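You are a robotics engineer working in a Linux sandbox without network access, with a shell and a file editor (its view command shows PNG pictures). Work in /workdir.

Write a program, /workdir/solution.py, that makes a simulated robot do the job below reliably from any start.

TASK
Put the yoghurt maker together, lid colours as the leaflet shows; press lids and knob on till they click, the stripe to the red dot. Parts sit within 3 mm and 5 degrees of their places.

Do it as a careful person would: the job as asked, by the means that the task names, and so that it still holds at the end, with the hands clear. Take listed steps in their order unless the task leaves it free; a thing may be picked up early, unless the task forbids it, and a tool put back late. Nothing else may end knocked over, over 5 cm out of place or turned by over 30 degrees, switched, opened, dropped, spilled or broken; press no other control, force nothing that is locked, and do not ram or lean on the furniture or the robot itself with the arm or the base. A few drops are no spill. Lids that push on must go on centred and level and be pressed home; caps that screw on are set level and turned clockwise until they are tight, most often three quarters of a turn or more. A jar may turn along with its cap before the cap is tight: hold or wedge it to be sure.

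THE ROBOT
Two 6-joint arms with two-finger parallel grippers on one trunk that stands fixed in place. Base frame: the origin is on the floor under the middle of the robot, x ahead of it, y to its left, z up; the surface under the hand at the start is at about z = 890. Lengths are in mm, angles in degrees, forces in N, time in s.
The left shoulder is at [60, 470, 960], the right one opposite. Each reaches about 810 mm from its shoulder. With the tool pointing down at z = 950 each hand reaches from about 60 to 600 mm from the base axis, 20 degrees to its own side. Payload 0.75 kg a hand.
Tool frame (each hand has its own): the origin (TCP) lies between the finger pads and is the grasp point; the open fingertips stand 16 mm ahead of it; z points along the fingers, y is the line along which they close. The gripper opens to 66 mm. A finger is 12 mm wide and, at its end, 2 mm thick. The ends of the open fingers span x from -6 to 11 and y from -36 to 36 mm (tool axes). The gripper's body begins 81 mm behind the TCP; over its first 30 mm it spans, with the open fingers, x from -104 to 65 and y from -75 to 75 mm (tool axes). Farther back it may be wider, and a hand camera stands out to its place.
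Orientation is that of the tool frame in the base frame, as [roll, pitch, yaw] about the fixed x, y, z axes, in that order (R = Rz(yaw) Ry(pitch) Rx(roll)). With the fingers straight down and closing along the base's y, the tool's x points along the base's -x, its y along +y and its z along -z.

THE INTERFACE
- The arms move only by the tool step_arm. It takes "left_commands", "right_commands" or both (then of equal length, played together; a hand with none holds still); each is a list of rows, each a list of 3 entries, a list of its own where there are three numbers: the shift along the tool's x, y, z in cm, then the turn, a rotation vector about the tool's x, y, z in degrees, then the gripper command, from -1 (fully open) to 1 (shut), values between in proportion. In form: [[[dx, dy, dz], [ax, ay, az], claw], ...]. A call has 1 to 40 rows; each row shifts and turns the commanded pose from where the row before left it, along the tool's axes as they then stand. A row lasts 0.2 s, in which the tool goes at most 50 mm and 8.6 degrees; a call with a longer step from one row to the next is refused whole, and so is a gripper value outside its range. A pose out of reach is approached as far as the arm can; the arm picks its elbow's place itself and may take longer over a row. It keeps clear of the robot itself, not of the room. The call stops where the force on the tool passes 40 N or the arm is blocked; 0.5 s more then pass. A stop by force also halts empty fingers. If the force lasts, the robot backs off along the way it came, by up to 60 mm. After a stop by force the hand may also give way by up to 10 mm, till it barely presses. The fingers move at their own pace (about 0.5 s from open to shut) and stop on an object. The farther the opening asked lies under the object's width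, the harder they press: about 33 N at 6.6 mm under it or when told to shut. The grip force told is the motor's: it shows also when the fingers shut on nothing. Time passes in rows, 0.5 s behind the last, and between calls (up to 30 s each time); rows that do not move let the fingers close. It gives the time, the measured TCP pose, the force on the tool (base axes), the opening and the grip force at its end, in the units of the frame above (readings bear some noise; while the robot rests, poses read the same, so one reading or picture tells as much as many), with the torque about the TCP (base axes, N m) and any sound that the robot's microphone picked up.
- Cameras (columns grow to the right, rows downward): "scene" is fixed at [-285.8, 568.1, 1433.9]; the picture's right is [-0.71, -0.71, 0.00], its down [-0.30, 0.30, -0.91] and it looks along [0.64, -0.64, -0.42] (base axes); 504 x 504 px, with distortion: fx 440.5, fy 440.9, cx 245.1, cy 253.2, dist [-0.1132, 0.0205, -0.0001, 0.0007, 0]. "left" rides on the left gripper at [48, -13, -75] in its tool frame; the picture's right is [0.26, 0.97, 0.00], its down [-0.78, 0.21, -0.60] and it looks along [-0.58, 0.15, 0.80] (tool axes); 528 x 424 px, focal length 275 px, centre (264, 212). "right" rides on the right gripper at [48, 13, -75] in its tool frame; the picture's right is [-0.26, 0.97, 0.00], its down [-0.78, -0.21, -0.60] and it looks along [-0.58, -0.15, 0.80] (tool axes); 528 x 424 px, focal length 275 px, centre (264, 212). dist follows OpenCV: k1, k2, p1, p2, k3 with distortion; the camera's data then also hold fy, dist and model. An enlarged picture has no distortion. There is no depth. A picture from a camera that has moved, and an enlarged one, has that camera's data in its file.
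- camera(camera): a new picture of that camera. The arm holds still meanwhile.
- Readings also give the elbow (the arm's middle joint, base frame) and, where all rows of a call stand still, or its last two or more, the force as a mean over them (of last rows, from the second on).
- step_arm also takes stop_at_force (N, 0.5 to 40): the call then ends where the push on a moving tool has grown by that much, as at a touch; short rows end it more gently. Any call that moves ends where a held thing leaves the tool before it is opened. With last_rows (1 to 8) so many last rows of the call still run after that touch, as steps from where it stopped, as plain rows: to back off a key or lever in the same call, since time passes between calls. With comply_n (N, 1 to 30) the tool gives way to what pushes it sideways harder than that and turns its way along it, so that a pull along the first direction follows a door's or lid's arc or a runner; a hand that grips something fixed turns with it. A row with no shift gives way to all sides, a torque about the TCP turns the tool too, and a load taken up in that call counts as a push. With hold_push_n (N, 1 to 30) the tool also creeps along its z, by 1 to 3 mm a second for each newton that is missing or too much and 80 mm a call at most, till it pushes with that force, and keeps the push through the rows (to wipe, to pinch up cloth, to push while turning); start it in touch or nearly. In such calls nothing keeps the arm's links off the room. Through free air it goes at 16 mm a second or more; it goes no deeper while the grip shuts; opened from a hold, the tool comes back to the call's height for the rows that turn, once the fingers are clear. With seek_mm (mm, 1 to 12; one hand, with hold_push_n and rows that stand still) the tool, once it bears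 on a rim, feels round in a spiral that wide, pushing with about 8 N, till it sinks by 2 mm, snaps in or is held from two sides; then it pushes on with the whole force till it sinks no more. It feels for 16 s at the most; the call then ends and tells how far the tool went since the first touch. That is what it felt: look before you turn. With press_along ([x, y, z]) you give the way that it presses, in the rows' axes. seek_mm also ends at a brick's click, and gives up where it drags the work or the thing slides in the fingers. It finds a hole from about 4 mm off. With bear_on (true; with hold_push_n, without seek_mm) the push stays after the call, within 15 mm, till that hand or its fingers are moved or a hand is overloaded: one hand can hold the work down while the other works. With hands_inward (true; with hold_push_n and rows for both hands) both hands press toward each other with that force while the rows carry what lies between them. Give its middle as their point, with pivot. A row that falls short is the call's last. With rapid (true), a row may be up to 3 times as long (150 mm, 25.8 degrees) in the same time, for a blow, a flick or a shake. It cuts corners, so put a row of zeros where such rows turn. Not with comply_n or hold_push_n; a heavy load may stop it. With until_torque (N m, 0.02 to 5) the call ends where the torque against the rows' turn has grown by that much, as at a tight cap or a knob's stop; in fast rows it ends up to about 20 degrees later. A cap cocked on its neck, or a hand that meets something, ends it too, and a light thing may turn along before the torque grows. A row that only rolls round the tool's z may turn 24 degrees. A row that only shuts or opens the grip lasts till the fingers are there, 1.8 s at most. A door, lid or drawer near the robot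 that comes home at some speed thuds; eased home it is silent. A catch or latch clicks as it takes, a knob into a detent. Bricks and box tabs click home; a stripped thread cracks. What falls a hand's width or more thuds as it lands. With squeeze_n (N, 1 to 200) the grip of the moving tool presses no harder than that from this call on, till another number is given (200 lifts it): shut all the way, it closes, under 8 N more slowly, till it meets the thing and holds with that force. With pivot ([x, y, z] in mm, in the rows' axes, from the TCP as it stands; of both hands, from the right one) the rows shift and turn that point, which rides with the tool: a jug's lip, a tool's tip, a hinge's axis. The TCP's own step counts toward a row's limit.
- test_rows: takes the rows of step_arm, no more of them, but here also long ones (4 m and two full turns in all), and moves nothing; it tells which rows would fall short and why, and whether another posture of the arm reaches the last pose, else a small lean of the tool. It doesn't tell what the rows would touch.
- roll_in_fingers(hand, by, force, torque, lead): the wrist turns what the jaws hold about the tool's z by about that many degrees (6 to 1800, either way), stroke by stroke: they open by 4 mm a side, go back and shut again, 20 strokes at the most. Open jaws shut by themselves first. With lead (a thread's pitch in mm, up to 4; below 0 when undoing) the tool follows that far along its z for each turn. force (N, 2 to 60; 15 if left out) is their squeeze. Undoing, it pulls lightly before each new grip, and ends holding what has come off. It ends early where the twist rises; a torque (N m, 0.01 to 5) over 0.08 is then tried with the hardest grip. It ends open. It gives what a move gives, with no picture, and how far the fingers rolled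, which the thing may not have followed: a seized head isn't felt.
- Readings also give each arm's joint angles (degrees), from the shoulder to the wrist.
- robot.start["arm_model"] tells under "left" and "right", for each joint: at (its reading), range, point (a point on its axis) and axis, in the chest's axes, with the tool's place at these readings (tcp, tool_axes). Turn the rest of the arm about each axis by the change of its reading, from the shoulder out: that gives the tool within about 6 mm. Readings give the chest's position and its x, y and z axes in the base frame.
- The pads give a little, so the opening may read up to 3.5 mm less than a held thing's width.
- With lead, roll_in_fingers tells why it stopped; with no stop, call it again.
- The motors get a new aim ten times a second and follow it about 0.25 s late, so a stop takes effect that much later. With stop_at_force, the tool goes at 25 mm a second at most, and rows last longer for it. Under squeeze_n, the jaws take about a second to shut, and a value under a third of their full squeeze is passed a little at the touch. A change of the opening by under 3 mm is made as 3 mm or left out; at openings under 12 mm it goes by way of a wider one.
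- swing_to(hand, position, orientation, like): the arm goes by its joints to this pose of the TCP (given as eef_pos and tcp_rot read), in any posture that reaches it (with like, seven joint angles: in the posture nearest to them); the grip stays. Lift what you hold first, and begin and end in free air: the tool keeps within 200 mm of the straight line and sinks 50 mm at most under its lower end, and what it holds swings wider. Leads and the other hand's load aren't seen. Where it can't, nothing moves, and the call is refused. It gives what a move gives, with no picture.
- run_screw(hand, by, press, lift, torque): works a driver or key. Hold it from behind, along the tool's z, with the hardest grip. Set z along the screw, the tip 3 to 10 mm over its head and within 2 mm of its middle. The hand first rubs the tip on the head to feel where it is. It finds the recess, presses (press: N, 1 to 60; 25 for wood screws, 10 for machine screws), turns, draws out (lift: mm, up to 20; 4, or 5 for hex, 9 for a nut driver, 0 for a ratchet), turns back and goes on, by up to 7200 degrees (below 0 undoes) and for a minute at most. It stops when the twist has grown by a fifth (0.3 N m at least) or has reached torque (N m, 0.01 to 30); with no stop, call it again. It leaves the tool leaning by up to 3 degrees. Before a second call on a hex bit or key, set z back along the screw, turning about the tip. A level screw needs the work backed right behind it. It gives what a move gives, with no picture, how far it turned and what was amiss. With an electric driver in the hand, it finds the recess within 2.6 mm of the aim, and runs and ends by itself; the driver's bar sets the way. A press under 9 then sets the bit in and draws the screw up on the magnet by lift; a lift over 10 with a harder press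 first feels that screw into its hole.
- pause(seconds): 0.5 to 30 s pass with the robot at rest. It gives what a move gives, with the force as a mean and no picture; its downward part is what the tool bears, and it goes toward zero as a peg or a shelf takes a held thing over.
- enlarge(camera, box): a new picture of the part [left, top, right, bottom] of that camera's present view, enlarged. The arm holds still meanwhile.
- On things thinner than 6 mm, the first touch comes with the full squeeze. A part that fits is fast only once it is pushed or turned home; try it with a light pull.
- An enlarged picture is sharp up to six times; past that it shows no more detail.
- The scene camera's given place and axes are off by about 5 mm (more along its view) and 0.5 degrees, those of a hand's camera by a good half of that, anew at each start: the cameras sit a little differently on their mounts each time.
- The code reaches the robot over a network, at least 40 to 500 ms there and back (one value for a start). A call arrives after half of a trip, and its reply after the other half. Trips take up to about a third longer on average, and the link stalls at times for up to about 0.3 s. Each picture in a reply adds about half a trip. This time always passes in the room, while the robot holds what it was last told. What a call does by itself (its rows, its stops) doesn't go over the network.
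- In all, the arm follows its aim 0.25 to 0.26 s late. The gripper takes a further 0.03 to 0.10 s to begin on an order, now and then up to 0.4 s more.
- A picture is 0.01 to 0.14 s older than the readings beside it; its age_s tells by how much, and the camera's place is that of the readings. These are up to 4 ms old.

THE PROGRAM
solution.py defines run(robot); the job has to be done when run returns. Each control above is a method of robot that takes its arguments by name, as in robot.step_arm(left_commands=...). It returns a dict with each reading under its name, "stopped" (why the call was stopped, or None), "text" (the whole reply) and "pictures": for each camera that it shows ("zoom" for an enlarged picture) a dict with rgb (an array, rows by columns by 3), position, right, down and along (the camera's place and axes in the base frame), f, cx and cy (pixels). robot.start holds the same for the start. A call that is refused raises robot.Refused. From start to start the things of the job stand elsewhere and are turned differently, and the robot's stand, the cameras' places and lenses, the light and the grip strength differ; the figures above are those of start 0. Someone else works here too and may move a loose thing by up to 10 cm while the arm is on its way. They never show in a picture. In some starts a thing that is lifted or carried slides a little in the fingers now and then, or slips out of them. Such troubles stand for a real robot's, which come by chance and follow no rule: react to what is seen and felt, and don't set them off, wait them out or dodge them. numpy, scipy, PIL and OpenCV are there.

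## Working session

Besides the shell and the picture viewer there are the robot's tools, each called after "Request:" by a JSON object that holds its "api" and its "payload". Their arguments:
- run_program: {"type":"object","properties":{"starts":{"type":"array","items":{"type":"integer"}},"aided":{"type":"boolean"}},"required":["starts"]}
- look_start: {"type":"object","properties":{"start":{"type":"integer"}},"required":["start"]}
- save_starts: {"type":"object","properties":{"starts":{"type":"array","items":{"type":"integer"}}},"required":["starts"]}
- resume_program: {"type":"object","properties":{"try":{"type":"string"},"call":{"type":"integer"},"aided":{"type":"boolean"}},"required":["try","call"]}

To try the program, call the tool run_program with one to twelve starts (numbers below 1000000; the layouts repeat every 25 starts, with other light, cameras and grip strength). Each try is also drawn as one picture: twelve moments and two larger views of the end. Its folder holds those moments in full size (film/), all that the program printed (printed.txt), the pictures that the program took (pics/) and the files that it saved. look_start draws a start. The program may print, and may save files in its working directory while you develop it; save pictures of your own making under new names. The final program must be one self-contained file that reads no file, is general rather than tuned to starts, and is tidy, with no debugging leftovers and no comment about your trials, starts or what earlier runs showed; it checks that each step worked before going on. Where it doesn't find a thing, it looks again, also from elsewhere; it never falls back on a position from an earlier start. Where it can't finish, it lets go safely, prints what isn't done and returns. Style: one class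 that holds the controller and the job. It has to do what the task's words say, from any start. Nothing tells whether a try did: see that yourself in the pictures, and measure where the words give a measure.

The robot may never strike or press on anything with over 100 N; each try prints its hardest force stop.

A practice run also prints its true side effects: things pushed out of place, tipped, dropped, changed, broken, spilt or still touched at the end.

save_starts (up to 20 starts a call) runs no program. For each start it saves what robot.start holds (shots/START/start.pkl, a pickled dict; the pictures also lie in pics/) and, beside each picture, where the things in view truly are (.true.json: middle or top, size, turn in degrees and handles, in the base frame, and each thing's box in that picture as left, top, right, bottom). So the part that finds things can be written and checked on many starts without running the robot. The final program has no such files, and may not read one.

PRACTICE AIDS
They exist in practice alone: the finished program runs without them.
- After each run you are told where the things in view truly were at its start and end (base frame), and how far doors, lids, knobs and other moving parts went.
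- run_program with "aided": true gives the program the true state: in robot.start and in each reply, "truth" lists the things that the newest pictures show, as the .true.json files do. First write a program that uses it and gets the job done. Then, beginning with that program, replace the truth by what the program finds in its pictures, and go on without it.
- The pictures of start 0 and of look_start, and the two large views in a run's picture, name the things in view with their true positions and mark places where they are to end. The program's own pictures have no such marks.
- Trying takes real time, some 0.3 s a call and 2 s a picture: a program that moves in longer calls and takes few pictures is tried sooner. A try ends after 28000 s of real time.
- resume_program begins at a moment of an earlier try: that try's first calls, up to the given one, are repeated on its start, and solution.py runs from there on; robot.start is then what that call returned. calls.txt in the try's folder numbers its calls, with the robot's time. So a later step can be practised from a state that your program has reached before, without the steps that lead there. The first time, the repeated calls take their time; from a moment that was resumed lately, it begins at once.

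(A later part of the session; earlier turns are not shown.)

Request:
{"api": "run_program", "payload": {"starts": [300,301,302,303,304,305,306,307,308,311,313,314]}}

```text
start 300: the program ran to its end; ended at 1229 s after 644 calls; force stops 0; side effects: none; picture: runs/038_start300/film.png
truly, at the start (base frame, mm): yoghurt maker base middle [533.0, -64.0, 913.0], turned -89.0 degrees; yoghurt jar middle [625.0, -265.0, 928.0], turned -90.0 degrees; yoghurt jar middle [625.0, -350.0, 928.0], turned -90.0 degrees; yoghurt jar middle [637.0, -437.0, 928.0], turned -36.0 degrees; yoghurt jar middle [545.0, -265.0, 928.0], turned -90.0 degrees; yoghurt jar middle [545.0, -350.0, 928.0], turned -90.0 degrees; yoghurt jar middle [544.0, -460.0, 928.0], turned -179.0 degrees; yoghurt jar middle [465.0, -265.0, 928.0], turned -90.0 degrees; yoghurt maker cover middle [552.0, 242.0, 948.0], turned -85.0 degrees; red jar lid middle [374.0, 316.0, 900.0], turned -85.0 degrees; orange jar lid middle [385.0, -265.0, 900.0], turned -90.0 degrees; yellow jar lid middle [391.0, 136.0, 900.0], turned -85.0 degrees; green jar lid middle [366.0, -426.0, 900.0], turned 35.0 degrees; blue jar lid middle [468.0, -461.0, 900.0], turned 67.0 degrees; purple jar lid middle [392.0, 218.0, 900.0], turned -113.0 degrees; black jar lid middle [385.0, -350.0, 900.0], turned -90.0 degrees
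truly, at the end (base frame, mm): yoghurt maker base middle [452.0, -58.0, 913.0], turned -88.0 degrees; yoghurt jar middle [421.0, -95.0, 960.0], turned -64.0 degrees; yoghurt jar middle [418.0, -23.0, 960.0], turned -52.0 degrees; yoghurt jar middle [485.0, -128.0, 960.0], turned 0.0 degrees; yoghurt jar middle [546.0, -90.0, 960.0], turned -74.0 degrees; yoghurt jar middle [479.0, 15.0, 960.0], turned -55.0 degrees; yoghurt jar middle [543.0, -18.0, 960.0], turned -137.0 degrees; yoghurt jar middle [483.0, -57.0, 960.0], turned -76.0 degrees; yoghurt maker cover middle [483.0, -57.0, 981.0], turned -111.0 degrees; red jar lid middle [421.0, -95.0, 991.0], turned -106.0 degrees; orange jar lid middle [485.0, -128.0, 991.0], turned -69.0 degrees; yellow jar lid middle [546.0, -90.0, 991.0], turned -107.0 degrees; green jar lid middle [543.0, -18.0, 991.0], turned 45.0 degrees; blue jar lid middle [479.0, 15.0, 991.0], turned 84.0 degrees; purple jar lid middle [418.0, -23.0, 991.0], turned -133.0 degrees; black jar lid middle [483.0, -57.0, 991.0], turned -72.0 degrees
the orange lid: the part had moved
the cover: the left arm stopped: stopped in row 6 (left hand): the held thing left the tool; the commanded pose is now the measured one
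The yoghurt maker is put together.

start 301: the program ran to its end; ended at 1272 s after 594 calls; force stops 0; side effects: none; picture: runs/038_start301/film.png
truly, at the start (base frame, mm): yoghurt maker base middle [468.0, -20.0, 913.0], turned -88.0 degrees; yoghurt jar middle [625.0, -215.0, 928.0], turned -90.0 degrees; yoghurt jar middle [625.0, -300.0, 928.0], turned -90.0 degrees; yoghurt jar middle [625.0, -385.0, 928.0], turned -90.0 degrees; yoghurt jar middle [545.0, -215.0, 928.0], turned -90.0 degrees; yoghurt jar middle [545.0, -300.0, 928.0], turned -90.0 degrees; yoghurt jar middle [550.0, -403.0, 928.0], turned -80.0 degrees; yoghurt jar middle [465.0, -215.0, 928.0], turned -90.0 degrees; yoghurt maker cover middle [551.0, 273.0, 948.0], turned -89.0 degrees; red jar lid middle [379.0, 360.0, 900.0], turned -89.0 degrees; orange jar lid middle [385.0, -215.0, 900.0], turned -90.0 degrees; yellow jar lid middle [382.0, 180.0, 900.0], turned -89.0 degrees; green jar lid middle [385.0, -385.0, 900.0], turned -90.0 degrees; blue jar lid middle [465.0, -385.0, 900.0], turned -90.0 degrees; purple jar lid middle [359.0, 290.0, 900.0], turned 91.0 degrees; black jar lid middle [385.0, -300.0, 900.0], turned -90.0 degrees
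truly, at the end (base frame, mm): yoghurt maker base middle [424.0, -40.0, 913.0], turned -87.0 degrees; yoghurt jar middle [394.0, -77.0, 960.0], turned -65.0 degrees; yoghurt jar middle [459.0, -110.0, 960.0], turned -66.0 degrees; yoghurt jar middle [390.0, -6.0, 960.0], turned -44.0 degrees; yoghurt jar middle [519.0, -70.0, 960.0], turned -76.0 degrees; yoghurt jar middle [451.0, 34.0, 960.0], turned -57.0 degrees; yoghurt jar middle [515.0, 1.0, 960.0], turned -42.0 degrees; yoghurt jar middle [455.0, -38.0, 960.0], turned -77.0 degrees; yoghurt maker cover middle [454.0, -40.0, 981.0], turned -119.0 degrees; red jar lid middle [394.0, -77.0, 991.0], turned -116.0 degrees; orange jar lid middle [459.0, -110.0, 991.0], turned -81.0 degrees; yellow jar lid middle [519.0, -70.0, 991.0], turned -126.0 degrees; green jar lid middle [515.0, 1.0, 991.0], turned -76.0 degrees; blue jar lid middle [451.0, 34.0, 991.0], turned -71.0 degrees; purple jar lid middle [390.0, -6.0, 991.0], turned 68.0 degrees; black jar lid middle [455.0, -38.0, 991.0], turned -76.0 degrees
The yoghurt maker is put together.

start 302: the program ran to its end; ended at 1010 s after 541 calls; force stops 0; side effects: none; picture: runs/038_start302/film.png
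truly, at the start (base frame, mm): yoghurt maker base middle [481.0, -10.0, 913.0], turned -86.0 degrees; yoghurt jar middle [625.0, -215.0, 928.0], turned -90.0 degrees; yoghurt jar middle [625.0, -300.0, 928.0], turned -90.0 degrees; yoghurt jar middle [612.0, -398.0, 928.0], turned -78.0 degrees; yoghurt jar middle [545.0, -215.0, 928.0], turned -90.0 degrees; yoghurt jar middle [545.0, -300.0, 928.0], turned -90.0 degrees; yoghurt jar middle [545.0, -385.0, 928.0], turned -90.0 degrees; yoghurt jar middle [473.0, -205.0, 928.0], turned 17.0 degrees; yoghurt maker cover middle [552.0, 283.0, 948.0], turned -88.0 degrees; red jar lid middle [372.0, 384.0, 900.0], turned -56.0 degrees; orange jar lid middle [398.0, -213.0, 900.0], turned 83.0 degrees; yellow jar lid middle [386.0, 186.0, 900.0], turned -88.0 degrees; green jar lid middle [385.0, -385.0, 900.0], turned -90.0 degrees; blue jar lid middle [465.0, -385.0, 900.0], turned -90.0 degrees; purple jar lid middle [396.0, 295.0, 900.0], turned 168.0 degrees; black jar lid middle [385.0, -300.0, 900.0], turned -90.0 degrees
truly, at the end (base frame, mm): yoghurt maker base middle [421.0, -32.0, 913.0], turned -84.0 degrees; yoghurt jar middle [392.0, -71.0, 960.0], turned -64.0 degrees; yoghurt jar middle [458.0, -100.0, 960.0], turned -65.0 degrees; yoghurt jar middle [385.0, 1.0, 960.0], turned -29.0 degrees; yoghurt jar middle [516.0, -59.0, 960.0], turned -76.0 degrees; yoghurt jar middle [443.0, 42.0, 960.0], turned -56.0 degrees; yoghurt jar middle [509.0, 14.0, 960.0], turned -53.0 degrees; yoghurt jar middle [451.0, -29.0, 960.0], turned 32.0 degrees; yoghurt maker cover middle [451.0, -30.0, 981.0], turned -119.0 degrees; red jar lid middle [392.0, -71.0, 991.0], turned -81.0 degrees; orange jar lid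 middle [458.0, -100.0, 991.0], turned 92.0 degrees; yellow jar lid middle [516.0, -59.0, 991.0], turned -122.0 degrees; green jar lid middle [509.0, 14.0, 991.0], turned -75.0 degrees; blue jar lid middle [443.0, 42.0, 991.0], turned -69.0 degrees; purple jar lid middle [385.0, 1.0, 991.0], turned 146.0 degrees; black jar lid middle [451.0, -29.0, 991.0], turned -76.0 degrees
The yoghurt maker is put together.

start 303: the program ran to its end; ended at 1111 s after 552 calls; force stops 0; side effects: none; picture: runs/038_start303/film.png
truly, at the start (base frame, mm): yoghurt maker base middle [510.0, -11.0, 913.0], turned -92.0 degrees; yoghurt jar middle [625.0, -215.0, 928.0], turned -90.0 degrees; yoghurt jar middle [625.0, -300.0, 928.0], turned -90.0 degrees; yoghurt jar middle [625.0, -385.0, 928.0], turned -90.0 degrees; yoghurt jar middle [545.0, -215.0, 928.0], turned -90.0 degrees; yoghurt jar middle [545.0, -300.0, 928.0], turned -90.0 degrees; yoghurt jar middle [545.0, -385.0, 928.0], turned -90.0 degrees; yoghurt jar middle [479.0, -219.0, 928.0], turned -92.0 degrees; yoghurt maker cover middle [555.0, 280.0, 948.0], turned -90.0 degrees; red jar lid middle [373.0, 356.0, 900.0], turned 106.0 degrees; orange jar lid middle [385.0, -215.0, 900.0], turned -90.0 degrees; yellow jar lid middle [385.0, 190.0, 900.0], turned -90.0 degrees; green jar lid middle [385.0, -409.0, 900.0], turned -21.0 degrees; blue jar lid middle [465.0, -385.0, 900.0], turned -90.0 degrees; purple jar lid middle [385.0, 280.0, 900.0], turned -90.0 degrees; black jar lid middle [385.0, -300.0, 900.0], turned -90.0 degrees
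truly, at the end (base frame, mm): yoghurt maker base middle [428.0, -35.0, 913.0], turned -85.0 degrees; yoghurt jar middle [398.0, -74.0, 960.0], turned -64.0 degrees; yoghurt jar middle [463.0, -104.0, 960.0], turned -65.0 degrees; yoghurt jar middle [392.0, -2.0, 960.0], turned -44.0 degrees; yoghurt jar middle [522.0, -64.0, 960.0], turned -77.0 degrees; yoghurt jar middle [451.0, 39.0, 960.0], turned -56.0 degrees; yoghurt jar middle [517.0, 9.0, 960.0], turned -53.0 degrees; yoghurt jar middle [458.0, -33.0, 960.0], turned -76.0 degrees; yoghurt maker cover middle [458.0, -34.0, 981.0], turned -121.0 degrees; red jar lid middle [398.0, -74.0, 991.0], turned 79.0 degrees; orange jar lid middle [463.0, -104.0, 991.0], turned -81.0 degrees; yellow jar lid middle [522.0, -64.0, 991.0], turned -126.0 degrees; green jar lid middle [517.0, 9.0, 991.0], turned 1.0 degrees; blue jar lid middle [451.0, 39.0, 991.0], turned -71.0 degrees; purple jar lid middle [392.0, -2.0, 991.0], turned -111.0 degrees; black jar lid middle [458.0, -33.0, 991.0], turned -74.0 degrees
The yoghurt maker is put together.

start 304: the program ran to its end; ended at 982 s after 574 calls; force stops 0; side effects: none; picture: runs/038_start304/film.png
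truly, at the start (base frame, mm): yoghurt maker base middle [469.0, -11.0, 913.0], turned -95.0 degrees; yoghurt jar middle [640.0, -216.0, 928.0], turned 8.0 degrees; yoghurt jar middle [625.0, -300.0, 928.0], turned -90.0 degrees; yoghurt jar middle [625.0, -385.0, 928.0], turned -90.0 degrees; yoghurt jar middle [553.0, -210.0, 928.0], turned -36.0 degrees; yoghurt jar middle [545.0, -300.0, 928.0], turned -90.0 degrees; yoghurt jar middle [545.0, -385.0, 928.0], turned -90.0 degrees; yoghurt jar middle [465.0, -215.0, 928.0], turned -90.0 degrees; yoghurt maker cover middle [555.0, 300.0, 948.0], turned -85.0 degrees; red jar lid middle [393.0, 391.0, 900.0], turned 104.0 degrees; orange jar lid middle [385.0, -215.0, 900.0], turned -90.0 degrees; yellow jar lid middle [393.0, 195.0, 900.0], turned -85.0 degrees; green jar lid middle [385.0, -385.0, 900.0], turned -90.0 degrees; blue jar lid middle [474.0, -395.0, 900.0], turned 17.0 degrees; purple jar lid middle [385.0, 285.0, 900.0], turned -85.0 degrees; black jar lid middle [386.0, -280.0, 900.0], turned 0.0 degrees
truly, at the end (base frame, mm): yoghurt maker base middle [418.0, -26.0, 913.0], turned -91.0 degrees; yoghurt jar middle [385.0, -61.0, 960.0], turned 35.0 degrees; yoghurt jar middle [447.0, -98.0, 960.0], turned -63.0 degrees; yoghurt jar middle [386.0, 11.0, 960.0], turned -43.0 degrees; yoghurt jar middle [511.0, -63.0, 960.0], turned -22.0 degrees; yoghurt jar middle [450.0, 46.0, 960.0], turned -55.0 degrees; yoghurt jar middle [511.0, 9.0, 960.0], turned -54.0 degrees; yoghurt jar middle [449.0, -26.0, 960.0], turned -70.0 degrees; yoghurt maker cover middle [449.0, -27.0, 981.0], turned -117.0 degrees; red jar lid middle [385.0, -61.0, 991.0], turned 78.0 degrees; orange jar lid middle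 [447.0, -98.0, 991.0], turned -79.0 degrees; yellow jar lid middle [511.0, -63.0, 991.0], turned -121.0 degrees; green jar lid middle [511.0, 9.0, 991.0], turned -78.0 degrees; blue jar lid middle [450.0, 46.0, 991.0], turned 37.0 degrees; purple jar lid middle [386.0, 11.0, 991.0], turned -103.0 degrees; black jar lid middle [449.0, -26.0, 991.0], turned 16.0 degrees
drawing the base near: the base is still too far away
The yoghurt maker is put together.

start 305: the program ran to its end; ended at 1121 s after 567 calls; force stops 0; side effects: none; picture: runs/038_start305/film.png
truly, at the start (base frame, mm): yoghurt maker base middle [521.0, -10.0, 913.0], turned -97.0 degrees; yoghurt jar middle [625.0, -215.0, 928.0], turned -90.0 degrees; yoghurt jar middle [628.0, -290.0, 928.0], turned -10.0 degrees; yoghurt jar middle [750.0, -401.0, 924.0], turned -136.0 degrees; yoghurt jar middle [545.0, -215.0, 928.0], turned -90.0 degrees; yoghurt jar middle [545.0, -300.0, 928.0], turned -90.0 degrees; yoghurt jar middle [545.0, -385.0, 928.0], turned -90.0 degrees; yoghurt jar middle [462.0, -191.0, 928.0], turned 39.0 degrees; yoghurt maker cover middle [555.0, 280.0, 948.0], turned -90.0 degrees; red jar lid middle [385.0, 370.0, 900.0], turned -90.0 degrees; orange jar lid middle [385.0, -215.0, 900.0], turned -90.0 degrees; yellow jar lid middle [385.0, 190.0, 900.0], turned -90.0 degrees; green jar lid middle [367.0, -405.0, 900.0], turned -38.0 degrees; blue jar lid middle [465.0, -385.0, 900.0], turned -90.0 degrees; purple jar lid middle [385.0, 280.0, 900.0], turned -90.0 degrees; black jar lid middle [385.0, -300.0, 900.0], turned -90.0 degrees
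truly, at the end (base frame, mm): yoghurt maker base middle [429.0, -33.0, 913.0], turned -94.0 degrees; yoghurt jar middle [453.0, -107.0, 960.0], turned -71.0 degrees; yoghurt jar middle [399.0, 5.0, 960.0], turned 27.0 degrees; yoghurt jar middle [393.0, -66.0, 960.0], turned -90.0 degrees; yoghurt jar middle [464.0, 37.0, 960.0], turned -65.0 degrees; yoghurt jar middle [523.0, -4.0, 960.0], turned -64.0 degrees; yoghurt jar middle [518.0, -76.0, 960.0], turned -52.0 degrees; yoghurt jar middle [458.0, -36.0, 960.0], turned 53.0 degrees; yoghurt maker cover middle [458.0, -36.0, 981.0], turned -120.0 degrees; red jar lid middle [393.0, -66.0, 991.0], turned -116.0 degrees; orange jar lid middle [453.0, -107.0, 991.0], turned -80.0 degrees; yellow jar lid middle [518.0, -76.0, 991.0], turned -173.0 degrees; green jar lid middle [523.0, -4.0, 991.0], turned -28.0 degrees; blue jar lid middle [464.0, 37.0, 991.0], turned -71.0 degrees; purple jar lid middle [399.0, 5.0, 991.0], turned -111.0 degrees; black jar lid middle [458.0, -36.0, 991.0], turned -75.0 degrees
jar 1: the part is not where it was seen
The yoghurt maker is put together.

start 306: the program ran to its end; ended at 1234 s after 567 calls; force stops 0; side effects: none; picture: runs/038_start306/film.png
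truly, at the start (base frame, mm): yoghurt maker base middle [485.0, -7.0, 913.0], turned -84.0 degrees; yoghurt jar middle [641.0, -304.0, 928.0], turned 37.0 degrees; yoghurt jar middle [631.0, -410.0, 928.0], turned 45.0 degrees; yoghurt jar middle [530.0, -201.0, 928.0], turned -2.0 degrees; yoghurt jar middle [545.0, -300.0, 928.0], turned -90.0 degrees; yoghurt jar middle [545.0, -385.0, 928.0], turned -90.0 degrees; yoghurt jar middle [465.0, -215.0, 928.0], turned -90.0 degrees; yoghurt maker cover middle [540.0, 283.0, 948.0], turned -89.0 degrees; red jar lid middle [368.0, 370.0, 900.0], turned -89.0 degrees; orange jar lid middle [385.0, -215.0, 900.0], turned -90.0 degrees; yellow jar lid middle [371.0, 190.0, 900.0], turned -89.0 degrees; green jar lid middle [385.0, -385.0, 900.0], turned -90.0 degrees; blue jar lid middle [465.0, -385.0, 900.0], turned -90.0 degrees; purple jar lid middle [349.0, 267.0, 900.0], turned -46.0 degrees; black jar lid middle [393.0, -308.0, 900.0], turned -19.0 degrees; timer knob middle [465.0, -300.0, 906.0], turned -90.0 degrees
truly, at the end (base frame, mm): yoghurt maker base middle [413.0, -30.0, 913.0], turned -83.0 degrees; yoghurt jar middle [385.0, -69.0, 960.0], turned -63.0 degrees; yoghurt jar middle [451.0, -98.0, 960.0], turned 64.0 degrees; yoghurt jar middle [377.0, 3.0, 960.0], turned 97.0 degrees; yoghurt jar middle [509.0, -55.0, 960.0], turned 10.0 degrees; yoghurt jar middle [436.0, 45.0, 960.0], turned -55.0 degrees; yoghurt jar middle [500.0, 16.0, 960.0], turned -53.0 degrees; yoghurt jar middle [443.0, -26.0, 960.0], turned -73.0 degrees; yoghurt maker cover middle [444.0, -27.0, 981.0], turned -119.0 degrees; red jar lid middle [385.0, -69.0, 991.0], turned -115.0 degrees; orange jar lid middle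 [451.0, -98.0, 991.0], turned -82.0 degrees; yellow jar lid middle [509.0, -55.0, 991.0], turned -127.0 degrees; green jar lid middle [500.0, 16.0, 991.0], turned -76.0 degrees; blue jar lid middle [436.0, 45.0, 991.0], turned -69.0 degrees; purple jar lid middle [377.0, 3.0, 991.0], turned -70.0 degrees; black jar lid middle [443.0, -26.0, 991.0], turned -2.0 degrees
jar 0: the right arm stopped: stopped in row 6 (right hand): the held thing left the tool; the commanded pose is now the measured one
The yoghurt maker is put together.

start 307: the program ran to its end; ended at 1190 s after 597 calls; force stops 0; side effects: none; picture: runs/038_start307/film.png
truly, at the start (base frame, mm): yoghurt maker base middle [464.0, -16.0, 913.0], turned -88.0 degrees; yoghurt jar middle [625.0, -215.0, 928.0], turned -90.0 degrees; yoghurt jar middle [625.0, -300.0, 928.0], turned -90.0 degrees; yoghurt jar middle [784.0, -422.0, 924.0], turned 87.0 degrees; yoghurt jar middle [545.0, -215.0, 928.0], turned -90.0 degrees; yoghurt jar middle [548.0, -318.0, 928.0], turned 96.0 degrees; yoghurt jar middle [545.0, -385.0, 928.0], turned -90.0 degrees; yoghurt jar middle [465.0, -215.0, 928.0], turned -90.0 degrees; yoghurt maker cover middle [546.0, 271.0, 948.0], turned -87.0 degrees; red jar lid middle [362.0, 353.0, 900.0], turned 120.0 degrees; orange jar lid middle [385.0, -215.0, 900.0], turned -90.0 degrees; yellow jar lid middle [382.0, 171.0, 900.0], turned -87.0 degrees; green jar lid middle [385.0, -385.0, 900.0], turned -90.0 degrees; blue jar lid middle [465.0, -385.0, 900.0], turned -90.0 degrees; purple jar lid middle [377.0, 261.0, 900.0], turned -87.0 degrees; black jar lid middle [385.0, -300.0, 900.0], turned -90.0 degrees
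truly, at the end (base frame, mm): yoghurt maker base middle [429.0, -39.0, 913.0], turned -86.0 degrees; yoghurt jar middle [464.0, -109.0, 960.0], turned -72.0 degrees; yoghurt jar middle [395.0, -6.0, 960.0], turned -53.0 degrees; yoghurt jar middle [399.0, -77.0, 960.0], turned 131.0 degrees; yoghurt jar middle [524.0, -69.0, 960.0], turned -77.0 degrees; yoghurt jar middle [455.0, 36.0, 960.0], turned 130.0 degrees; yoghurt jar middle [519.0, 4.0, 960.0], turned -54.0 degrees; yoghurt jar middle [460.0, -37.0, 960.0], turned -77.0 degrees; yoghurt maker cover middle [461.0, -38.0, 981.0], turned -116.0 degrees; red jar lid middle [399.0, -77.0, 991.0], turned 96.0 degrees; orange jar lid middle [464.0, -109.0, 991.0], turned -81.0 degrees; yellow jar lid middle [524.0, -69.0, 991.0], turned -123.0 degrees; green jar lid middle [519.0, 4.0, 991.0], turned -77.0 degrees; blue jar lid middle [455.0, 36.0, 991.0], turned -73.0 degrees; purple jar lid middle [395.0, -6.0, 991.0], turned -108.0 degrees; black jar lid middle [460.0, -37.0, 991.0], turned -76.0 degrees
jar 0: the part had moved
The yoghurt maker is put together.

start 308: the program ran to its end; ended at 1199 s after 568 calls; force stops 0; side effects: none; picture: runs/038_start308/film.png
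truly, at the start (base frame, mm): yoghurt maker base middle [491.0, -56.0, 913.0], turned -96.0 degrees; yoghurt jar middle [625.0, -265.0, 928.0], turned -90.0 degrees; yoghurt jar middle [625.0, -350.0, 928.0], turned -90.0 degrees; yoghurt jar middle [760.0, -458.0, 924.0], turned -74.0 degrees; yoghurt jar middle [545.0, -265.0, 928.0], turned -90.0 degrees; yoghurt jar middle [545.0, -350.0, 928.0], turned -90.0 degrees; yoghurt jar middle [545.0, -435.0, 928.0], turned -90.0 degrees; yoghurt jar middle [465.0, -265.0, 928.0], turned -90.0 degrees; yoghurt maker cover middle [555.0, 230.0, 948.0], turned -90.0 degrees; red jar lid middle [385.0, 320.0, 900.0], turned -90.0 degrees; orange jar lid middle [385.0, -265.0, 900.0], turned -90.0 degrees; yellow jar lid middle [385.0, 140.0, 900.0], turned -90.0 degrees; green jar lid middle [385.0, -435.0, 900.0], turned -90.0 degrees; blue jar lid middle [465.0, -435.0, 900.0], turned -90.0 degrees; purple jar lid middle [395.0, 215.0, 900.0], turned -103.0 degrees; black jar lid middle [385.0, -350.0, 900.0], turned -90.0 degrees
truly, at the end (base frame, mm): yoghurt maker base middle [456.0, -59.0, 913.0], turned -95.0 degrees; yoghurt jar middle [478.0, -133.0, 960.0], turned -71.0 degrees; yoghurt jar middle [427.0, -20.0, 960.0], turned -51.0 degrees; yoghurt jar middle [420.0, -92.0, 960.0], turned -30.0 degrees; yoghurt jar middle [545.0, -104.0, 960.0], turned -76.0 degrees; yoghurt jar middle [492.0, 9.0, 960.0], turned -56.0 degrees; yoghurt jar middle [551.0, -31.0, 960.0], turned -52.0 degrees; yoghurt jar middle [485.0, -63.0, 960.0], turned -73.0 degrees; yoghurt maker cover middle [486.0, -64.0, 981.0], turned -115.0 degrees; red jar lid middle [420.0, -92.0, 991.0], turned -114.0 degrees; orange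 jar lid middle [478.0, -133.0, 991.0], turned -84.0 degrees; yellow jar lid middle [545.0, -104.0, 991.0], turned -149.0 degrees; green jar lid middle [551.0, -31.0, 991.0], turned -81.0 degrees; blue jar lid middle [492.0, 9.0, 991.0], turned -75.0 degrees; purple jar lid middle [427.0, -20.0, 991.0], turned -123.0 degrees; black jar lid middle [485.0, -63.0, 991.0], turned -79.0 degrees
the yellow lid: the part is not where it was seen
The yoghurt maker is put together.

start 311: the program ran to its end; ended at 1131 s after 566 calls; force stops 0; side effects: none; picture: runs/038_start311/film.png
truly, at the start (base frame, mm): yoghurt maker base middle [506.0, -63.0, 913.0], turned -94.0 degrees; yoghurt jar middle [615.0, -265.0, 928.0], turned -91.0 degrees; yoghurt jar middle [613.0, -350.0, 928.0], turned -91.0 degrees; yoghurt jar middle [801.0, -434.0, 924.0], turned 37.0 degrees; yoghurt jar middle [535.0, -263.0, 928.0], turned -91.0 degrees; yoghurt jar middle [533.0, -348.0, 928.0], turned -91.0 degrees; yoghurt jar middle [532.0, -433.0, 928.0], turned -91.0 degrees; yoghurt jar middle [460.0, -236.0, 928.0], turned -179.0 degrees; yoghurt maker cover middle [547.0, 223.0, 948.0], turned -92.0 degrees; red jar lid middle [380.0, 320.0, 900.0], turned -92.0 degrees; orange jar lid middle [375.0, -261.0, 900.0], turned -91.0 degrees; yellow jar lid middle [374.0, 140.0, 900.0], turned -92.0 degrees; green jar lid middle [372.0, -431.0, 900.0], turned -91.0 degrees; blue jar lid middle [452.0, -432.0, 900.0], turned -91.0 degrees; purple jar lid middle [377.0, 230.0, 900.0], turned -92.0 degrees; black jar lid middle [387.0, -342.0, 900.0], turned 128.0 degrees
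truly, at the end (base frame, mm): yoghurt maker base middle [449.0, -55.0, 913.0], turned -88.0 degrees; yoghurt jar middle [482.0, -126.0, 960.0], turned -71.0 degrees; yoghurt jar middle [415.0, -21.0, 960.0], turned -52.0 degrees; yoghurt jar middle [418.0, -93.0, 960.0], turned 81.0 degrees; yoghurt jar middle [542.0, -88.0, 960.0], turned -76.0 degrees; yoghurt jar middle [475.0, 18.0, 960.0], turned -57.0 degrees; yoghurt jar middle [539.0, -16.0, 960.0], turned -52.0 degrees; yoghurt jar middle [479.0, -55.0, 960.0], turned -165.0 degrees; yoghurt maker cover middle [477.0, -55.0, 981.0], turned -117.0 degrees; red jar lid middle [418.0, -93.0, 991.0], turned -116.0 degrees; orange jar lid middle [482.0, -126.0, 991.0], turned -85.0 degrees; yellow jar lid middle [542.0, -88.0, 991.0], turned -127.0 degrees; blue jar lid middle [475.0, 18.0, 991.0], turned -74.0 degrees; purple jar lid middle [415.0, -21.0, 991.0], turned -113.0 degrees; black jar lid middle [479.0, -55.0, 991.0], turned 139.0 degrees; timer knob middle [337.0, -60.0, 932.0], turned -88.0 degrees
The yoghurt maker is put together.

start 313: the program ran to its end; ended at 1010 s after 551 calls; force stops 0; side effects: none; picture: runs/038_start313/film.png
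truly, at the start (base frame, mm): yoghurt maker base middle [505.0, -16.0, 913.0], turned -87.0 degrees; yoghurt jar middle [625.0, -215.0, 928.0], turned -90.0 degrees; yoghurt jar middle [641.0, -296.0, 928.0], turned -63.0 degrees; yoghurt jar middle [637.0, -395.0, 928.0], turned -104.0 degrees; yoghurt jar middle [545.0, -215.0, 928.0], turned -90.0 degrees; yoghurt jar middle [545.0, -300.0, 928.0], turned -90.0 degrees; yoghurt jar middle [545.0, -385.0, 928.0], turned -90.0 degrees; yoghurt jar middle [465.0, -215.0, 928.0], turned -90.0 degrees; yoghurt maker cover middle [528.0, 308.0, 948.0], turned 5.0 degrees; red jar lid middle [351.0, 358.0, 900.0], turned -134.0 degrees; orange jar lid middle [385.0, -215.0, 900.0], turned -90.0 degrees; yellow jar lid middle [383.0, 189.0, 900.0], turned -86.0 degrees; green jar lid middle [374.0, -401.0, 900.0], turned 8.0 degrees; blue jar lid middle [465.0, -385.0, 900.0], turned -90.0 degrees; purple jar lid middle [377.0, 279.0, 900.0], turned -86.0 degrees; black jar lid middle [385.0, -300.0, 900.0], turned -90.0 degrees
truly, at the end (base frame, mm): yoghurt maker base middle [421.0, -38.0, 913.0], turned -85.0 degrees; yoghurt jar middle [391.0, -77.0, 960.0], turned -64.0 degrees; yoghurt jar middle [457.0, -107.0, 960.0], turned -38.0 degrees; yoghurt jar middle [385.0, -4.0, 960.0], turned -57.0 degrees; yoghurt jar middle [516.0, -66.0, 960.0], turned -76.0 degrees; yoghurt jar middle [510.0, 5.0, 960.0], turned -62.0 degrees; yoghurt jar middle [445.0, 37.0, 960.0], turned -46.0 degrees; yoghurt jar middle [451.0, -36.0, 960.0], turned -75.0 degrees; yoghurt maker cover middle [450.0, -36.0, 981.0], turned -29.0 degrees; red jar lid middle [391.0, -77.0, 991.0], turned -160.0 degrees; orange jar lid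 middle [457.0, -107.0, 991.0], turned -81.0 degrees; yellow jar lid middle [516.0, -66.0, 991.0], turned -121.0 degrees; green jar lid middle [510.0, 5.0, 991.0], turned 22.0 degrees; blue jar lid middle [445.0, 37.0, 991.0], turned -71.0 degrees; purple jar lid middle [385.0, -4.0, 991.0], turned -109.0 degrees; black jar lid middle [451.0, -36.0, 991.0], turned -74.0 degrees
jar 1: the part had moved
The yoghurt maker is put together.

start 314: the program ran to its end; ended at 1256 s after 586 calls; force stops 0; side effects: none; picture: runs/038_start314/film.png
truly, at the start (base frame, mm): yoghurt maker base middle [495.0, -20.0, 913.0], turned -91.0 degrees; yoghurt jar middle [625.0, -215.0, 928.0], turned -90.0 degrees; yoghurt jar middle [625.0, -300.0, 928.0], turned -90.0 degrees; yoghurt jar middle [732.0, -397.0, 924.0], turned -38.0 degrees; yoghurt jar middle [545.0, -215.0, 928.0], turned -90.0 degrees; yoghurt jar middle [543.0, -315.0, 928.0], turned -177.0 degrees; yoghurt jar middle [545.0, -385.0, 928.0], turned -90.0 degrees; yoghurt jar middle [465.0, -215.0, 928.0], turned -90.0 degrees; yoghurt maker cover middle [558.0, 263.0, 948.0], turned -90.0 degrees; red jar lid middle [392.0, 365.0, 900.0], turned -162.0 degrees; orange jar lid middle [385.0, -215.0, 900.0], turned -90.0 degrees; yellow jar lid middle [388.0, 173.0, 900.0], turned -90.0 degrees; green jar lid middle [385.0, -385.0, 900.0], turned -90.0 degrees; blue jar lid middle [465.0, -385.0, 900.0], turned -90.0 degrees; purple jar lid middle [388.0, 263.0, 900.0], turned -90.0 degrees; black jar lid middle [385.0, -300.0, 900.0], turned -90.0 degrees
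truly, at the end (base frame, mm): yoghurt maker base middle [436.0, -45.0, 913.0], turned -88.0 degrees; yoghurt jar middle [469.0, -116.0, 960.0], turned -71.0 degrees; yoghurt jar middle [402.0, -9.0, 960.0], turned -56.0 degrees; yoghurt jar middle [405.0, -81.0, 960.0], turned 4.0 degrees; yoghurt jar middle [530.0, -78.0, 960.0], turned -77.0 degrees; yoghurt jar middle [464.0, 28.0, 960.0], turned -151.0 degrees; yoghurt jar middle [527.0, -5.0, 960.0], turned -54.0 degrees; yoghurt jar middle [467.0, -43.0, 960.0], turned -72.0 degrees; yoghurt maker cover middle [466.0, -44.0, 981.0], turned -120.0 degrees; red jar lid middle [405.0, -81.0, 991.0], turned 173.0 degrees; orange jar lid middle [469.0, -116.0, 991.0], turned -82.0 degrees; yellow jar lid middle [530.0, -78.0, 991.0], turned -122.0 degrees; green jar lid middle [527.0, -5.0, 991.0], turned -70.0 degrees; blue jar lid middle [464.0, 28.0, 991.0], turned -72.0 degrees; purple jar lid middle [402.0, -9.0, 991.0], turned -111.0 degrees; black jar lid middle [467.0, -43.0, 991.0], turned -77.0 degrees
jar 2: the right arm stopped: stopped in row 8 (right hand): the held thing left the tool; the commanded pose is now the measured one
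The yoghurt maker is put together.
```

```bash
cd /workdir && cat tools/endv.py; python3 tools/endv.py 038; cp view/a.png view/b.png; python3 tools/endv.py 038 leaf
```

```text
import sys,glob,cv2,numpy as np
runs=sorted(glob.glob('/workdir/runs/%s_start*'%sys.argv[1])); ims=[]
key=lambda f:int(f.split('/')[-1].split('_')[0])
for r in runs:
    f=sorted(glob.glob(r+'/pics/*_right.png'),key=key)[-1]; im=cv2.imread(f)[30:270,150:410].copy()
    cv2.putText(im,r.split('start')[1],(3,16),0,0.55,(0,0,255),2); ims.append(im)
while len(ims)%5: ims.append(ims[0]*0)
rows=[np.hstack(ims[i:i+5]) for i in range(0,len(ims),5)]
if 'leaf' in sys.argv:
    r=runs[0]; z=cv2.imread(sorted(glob.glob(r+'/pics/*zoom*.png'),key=key)[-1]); l=cv2.imread(sorted(glob.glob(r+'/pics/*_left.png'),key=key)[-1])
    rows.append(np.hstack([cv2.resize(z,(650,520)),cv2.resize(l,(650,520))]))
cv2.imwrite('/workdir/view/a.png',np.vstack(rows))
```

View /workdir/view/b.png

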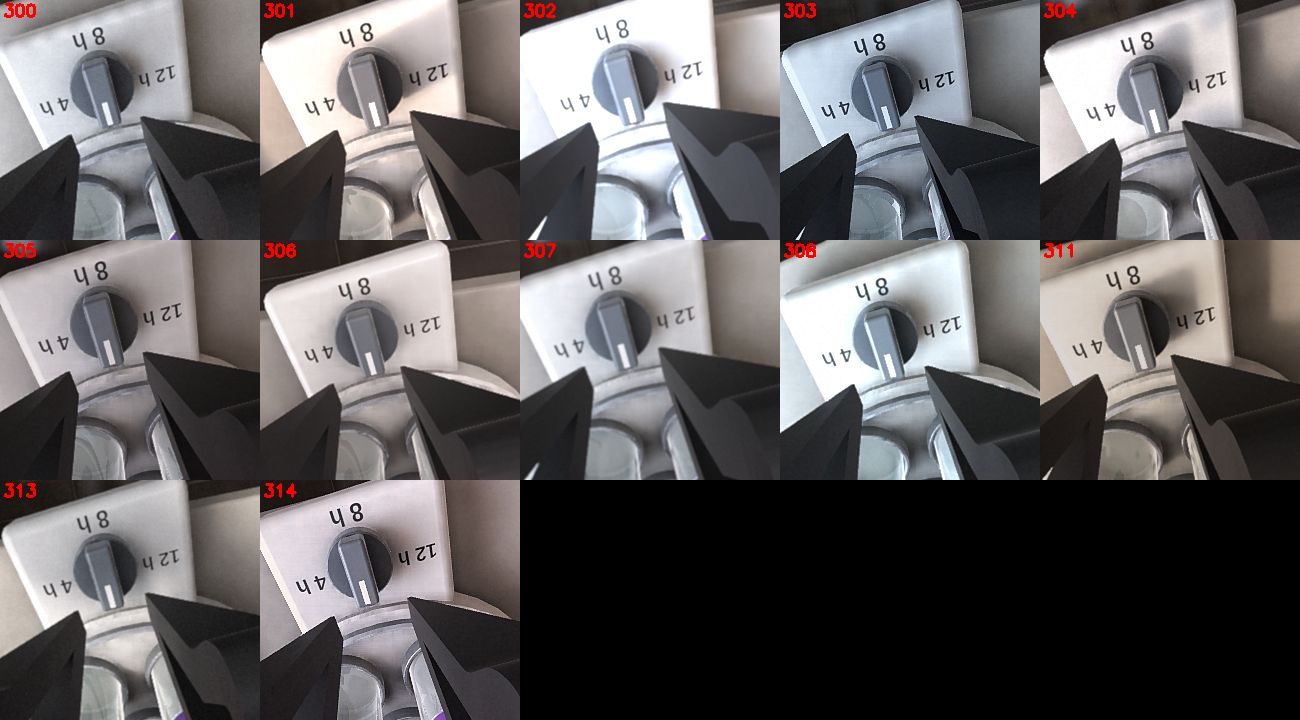

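View /workdir/view/a.png

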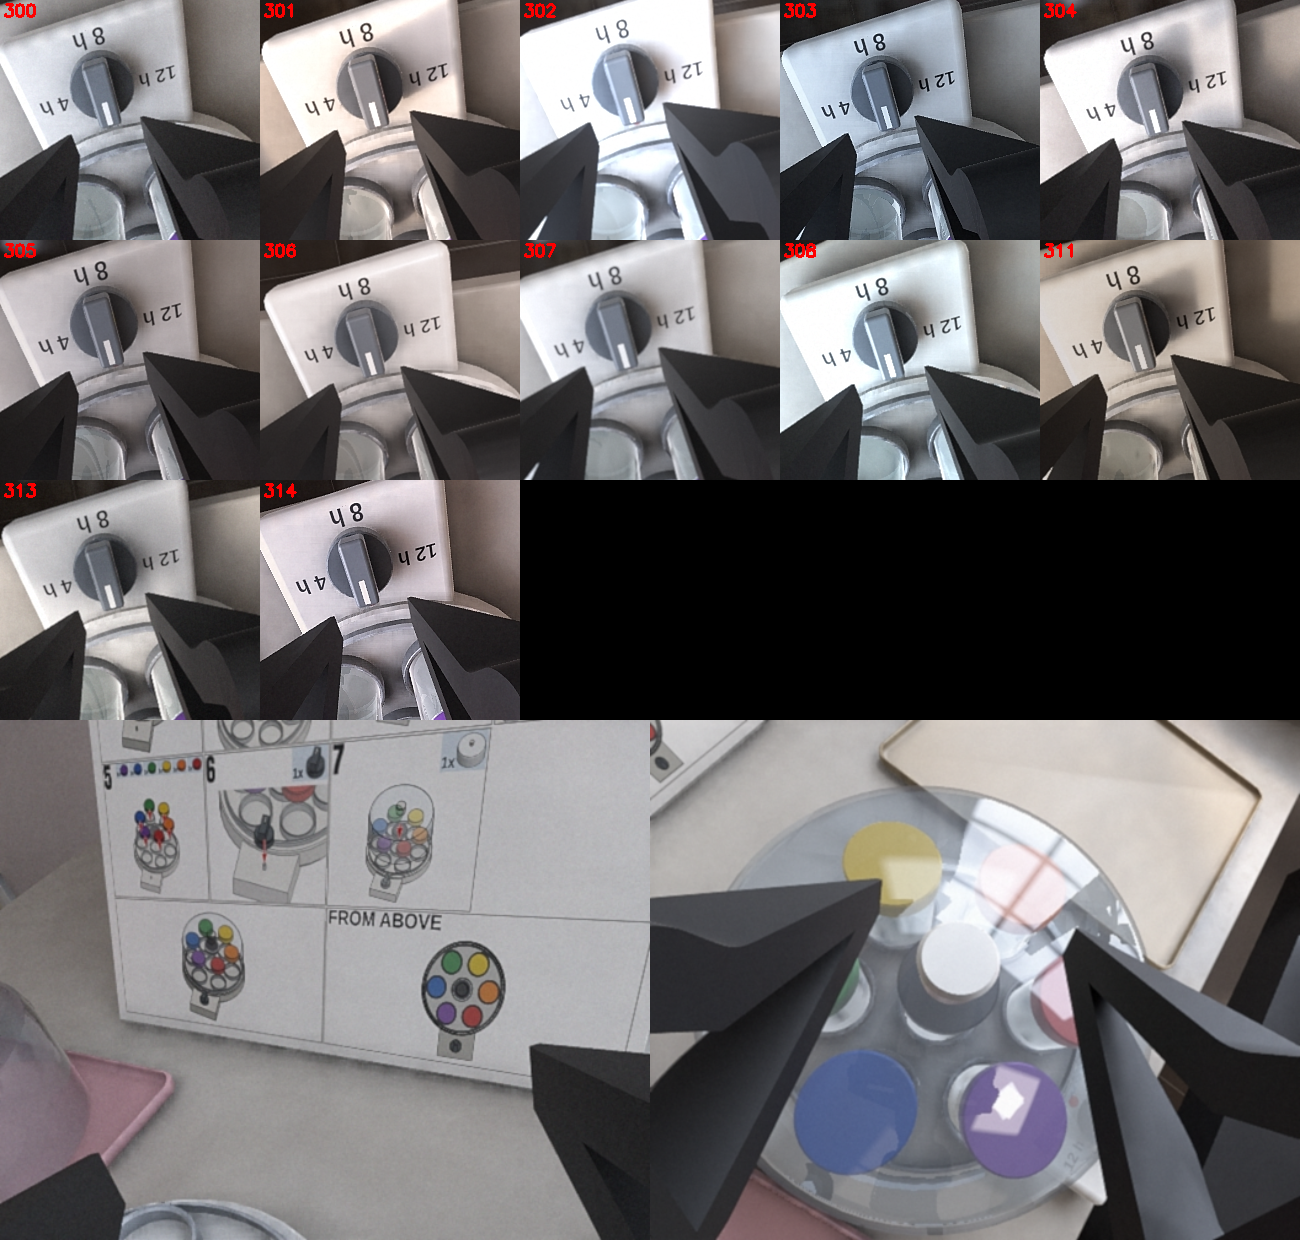

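```bash
cd /workdir && python3 - <<'E'
import glob,cv2,numpy as np
key=lambda f:int(f.split('/')[-1].split('_')[0])
L=sorted(glob.glob('runs/038_start311/pics/*_left.png'),key=key)[-5:]
L3=sorted(glob.glob('runs/038_start300/pics/*_left.png'),key=key)
ims=[cv2.imread(f) for f in (L[0],L[1],L[-1])]
for im,f in zip(ims,(L[0],L[1],L[-1])): cv2.putText(im,'311:%d'%key(f),(3,16),0,0.55,(0,0,255),2)
sel=L3[-13:]; print([key(f) for f in sel])
ims2=[]
for f in (sel[1],sel[4],sel[7]):
    im=cv2.imread(f); cv2.putText(im,'300:%d'%key(f),(3,16),0,0.55,(0,0,255),2); ims2.append(im)
cv2.imwrite('view/a.png',np.vstack([np.hstack(ims),np.hstack(ims2)]))
E
for r in runs/038_*; do echo $r $(grep -c -i -E "snap|click" $r/calls.txt) $(grep -c -i thud $r/calls.txt); done; grep -n -i "left the" runs/038_start300/calls.txt | cut -c1-200; head -3 runs/038_start300/calls.txt | cut -c1-200
```

```text
[591, 597, 658, 660, 674, 676, 678, 680, 682, 684, 692, 696, 701]
runs/038_start300 0 0
runs/038_start301 0 0
runs/038_start302 0 0
runs/038_start303 0 0
runs/038_start304 0 0
runs/038_start305 0 0
runs/038_start306 0 0
runs/038_start307 0 0
runs/038_start308 0 0
runs/038_start311 0 0
runs/038_start313 0 0
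runs/038_start314 0 0
1 0.9 s swing_to
2 9.2 s step_arm
3 13.7 s step_arm
```

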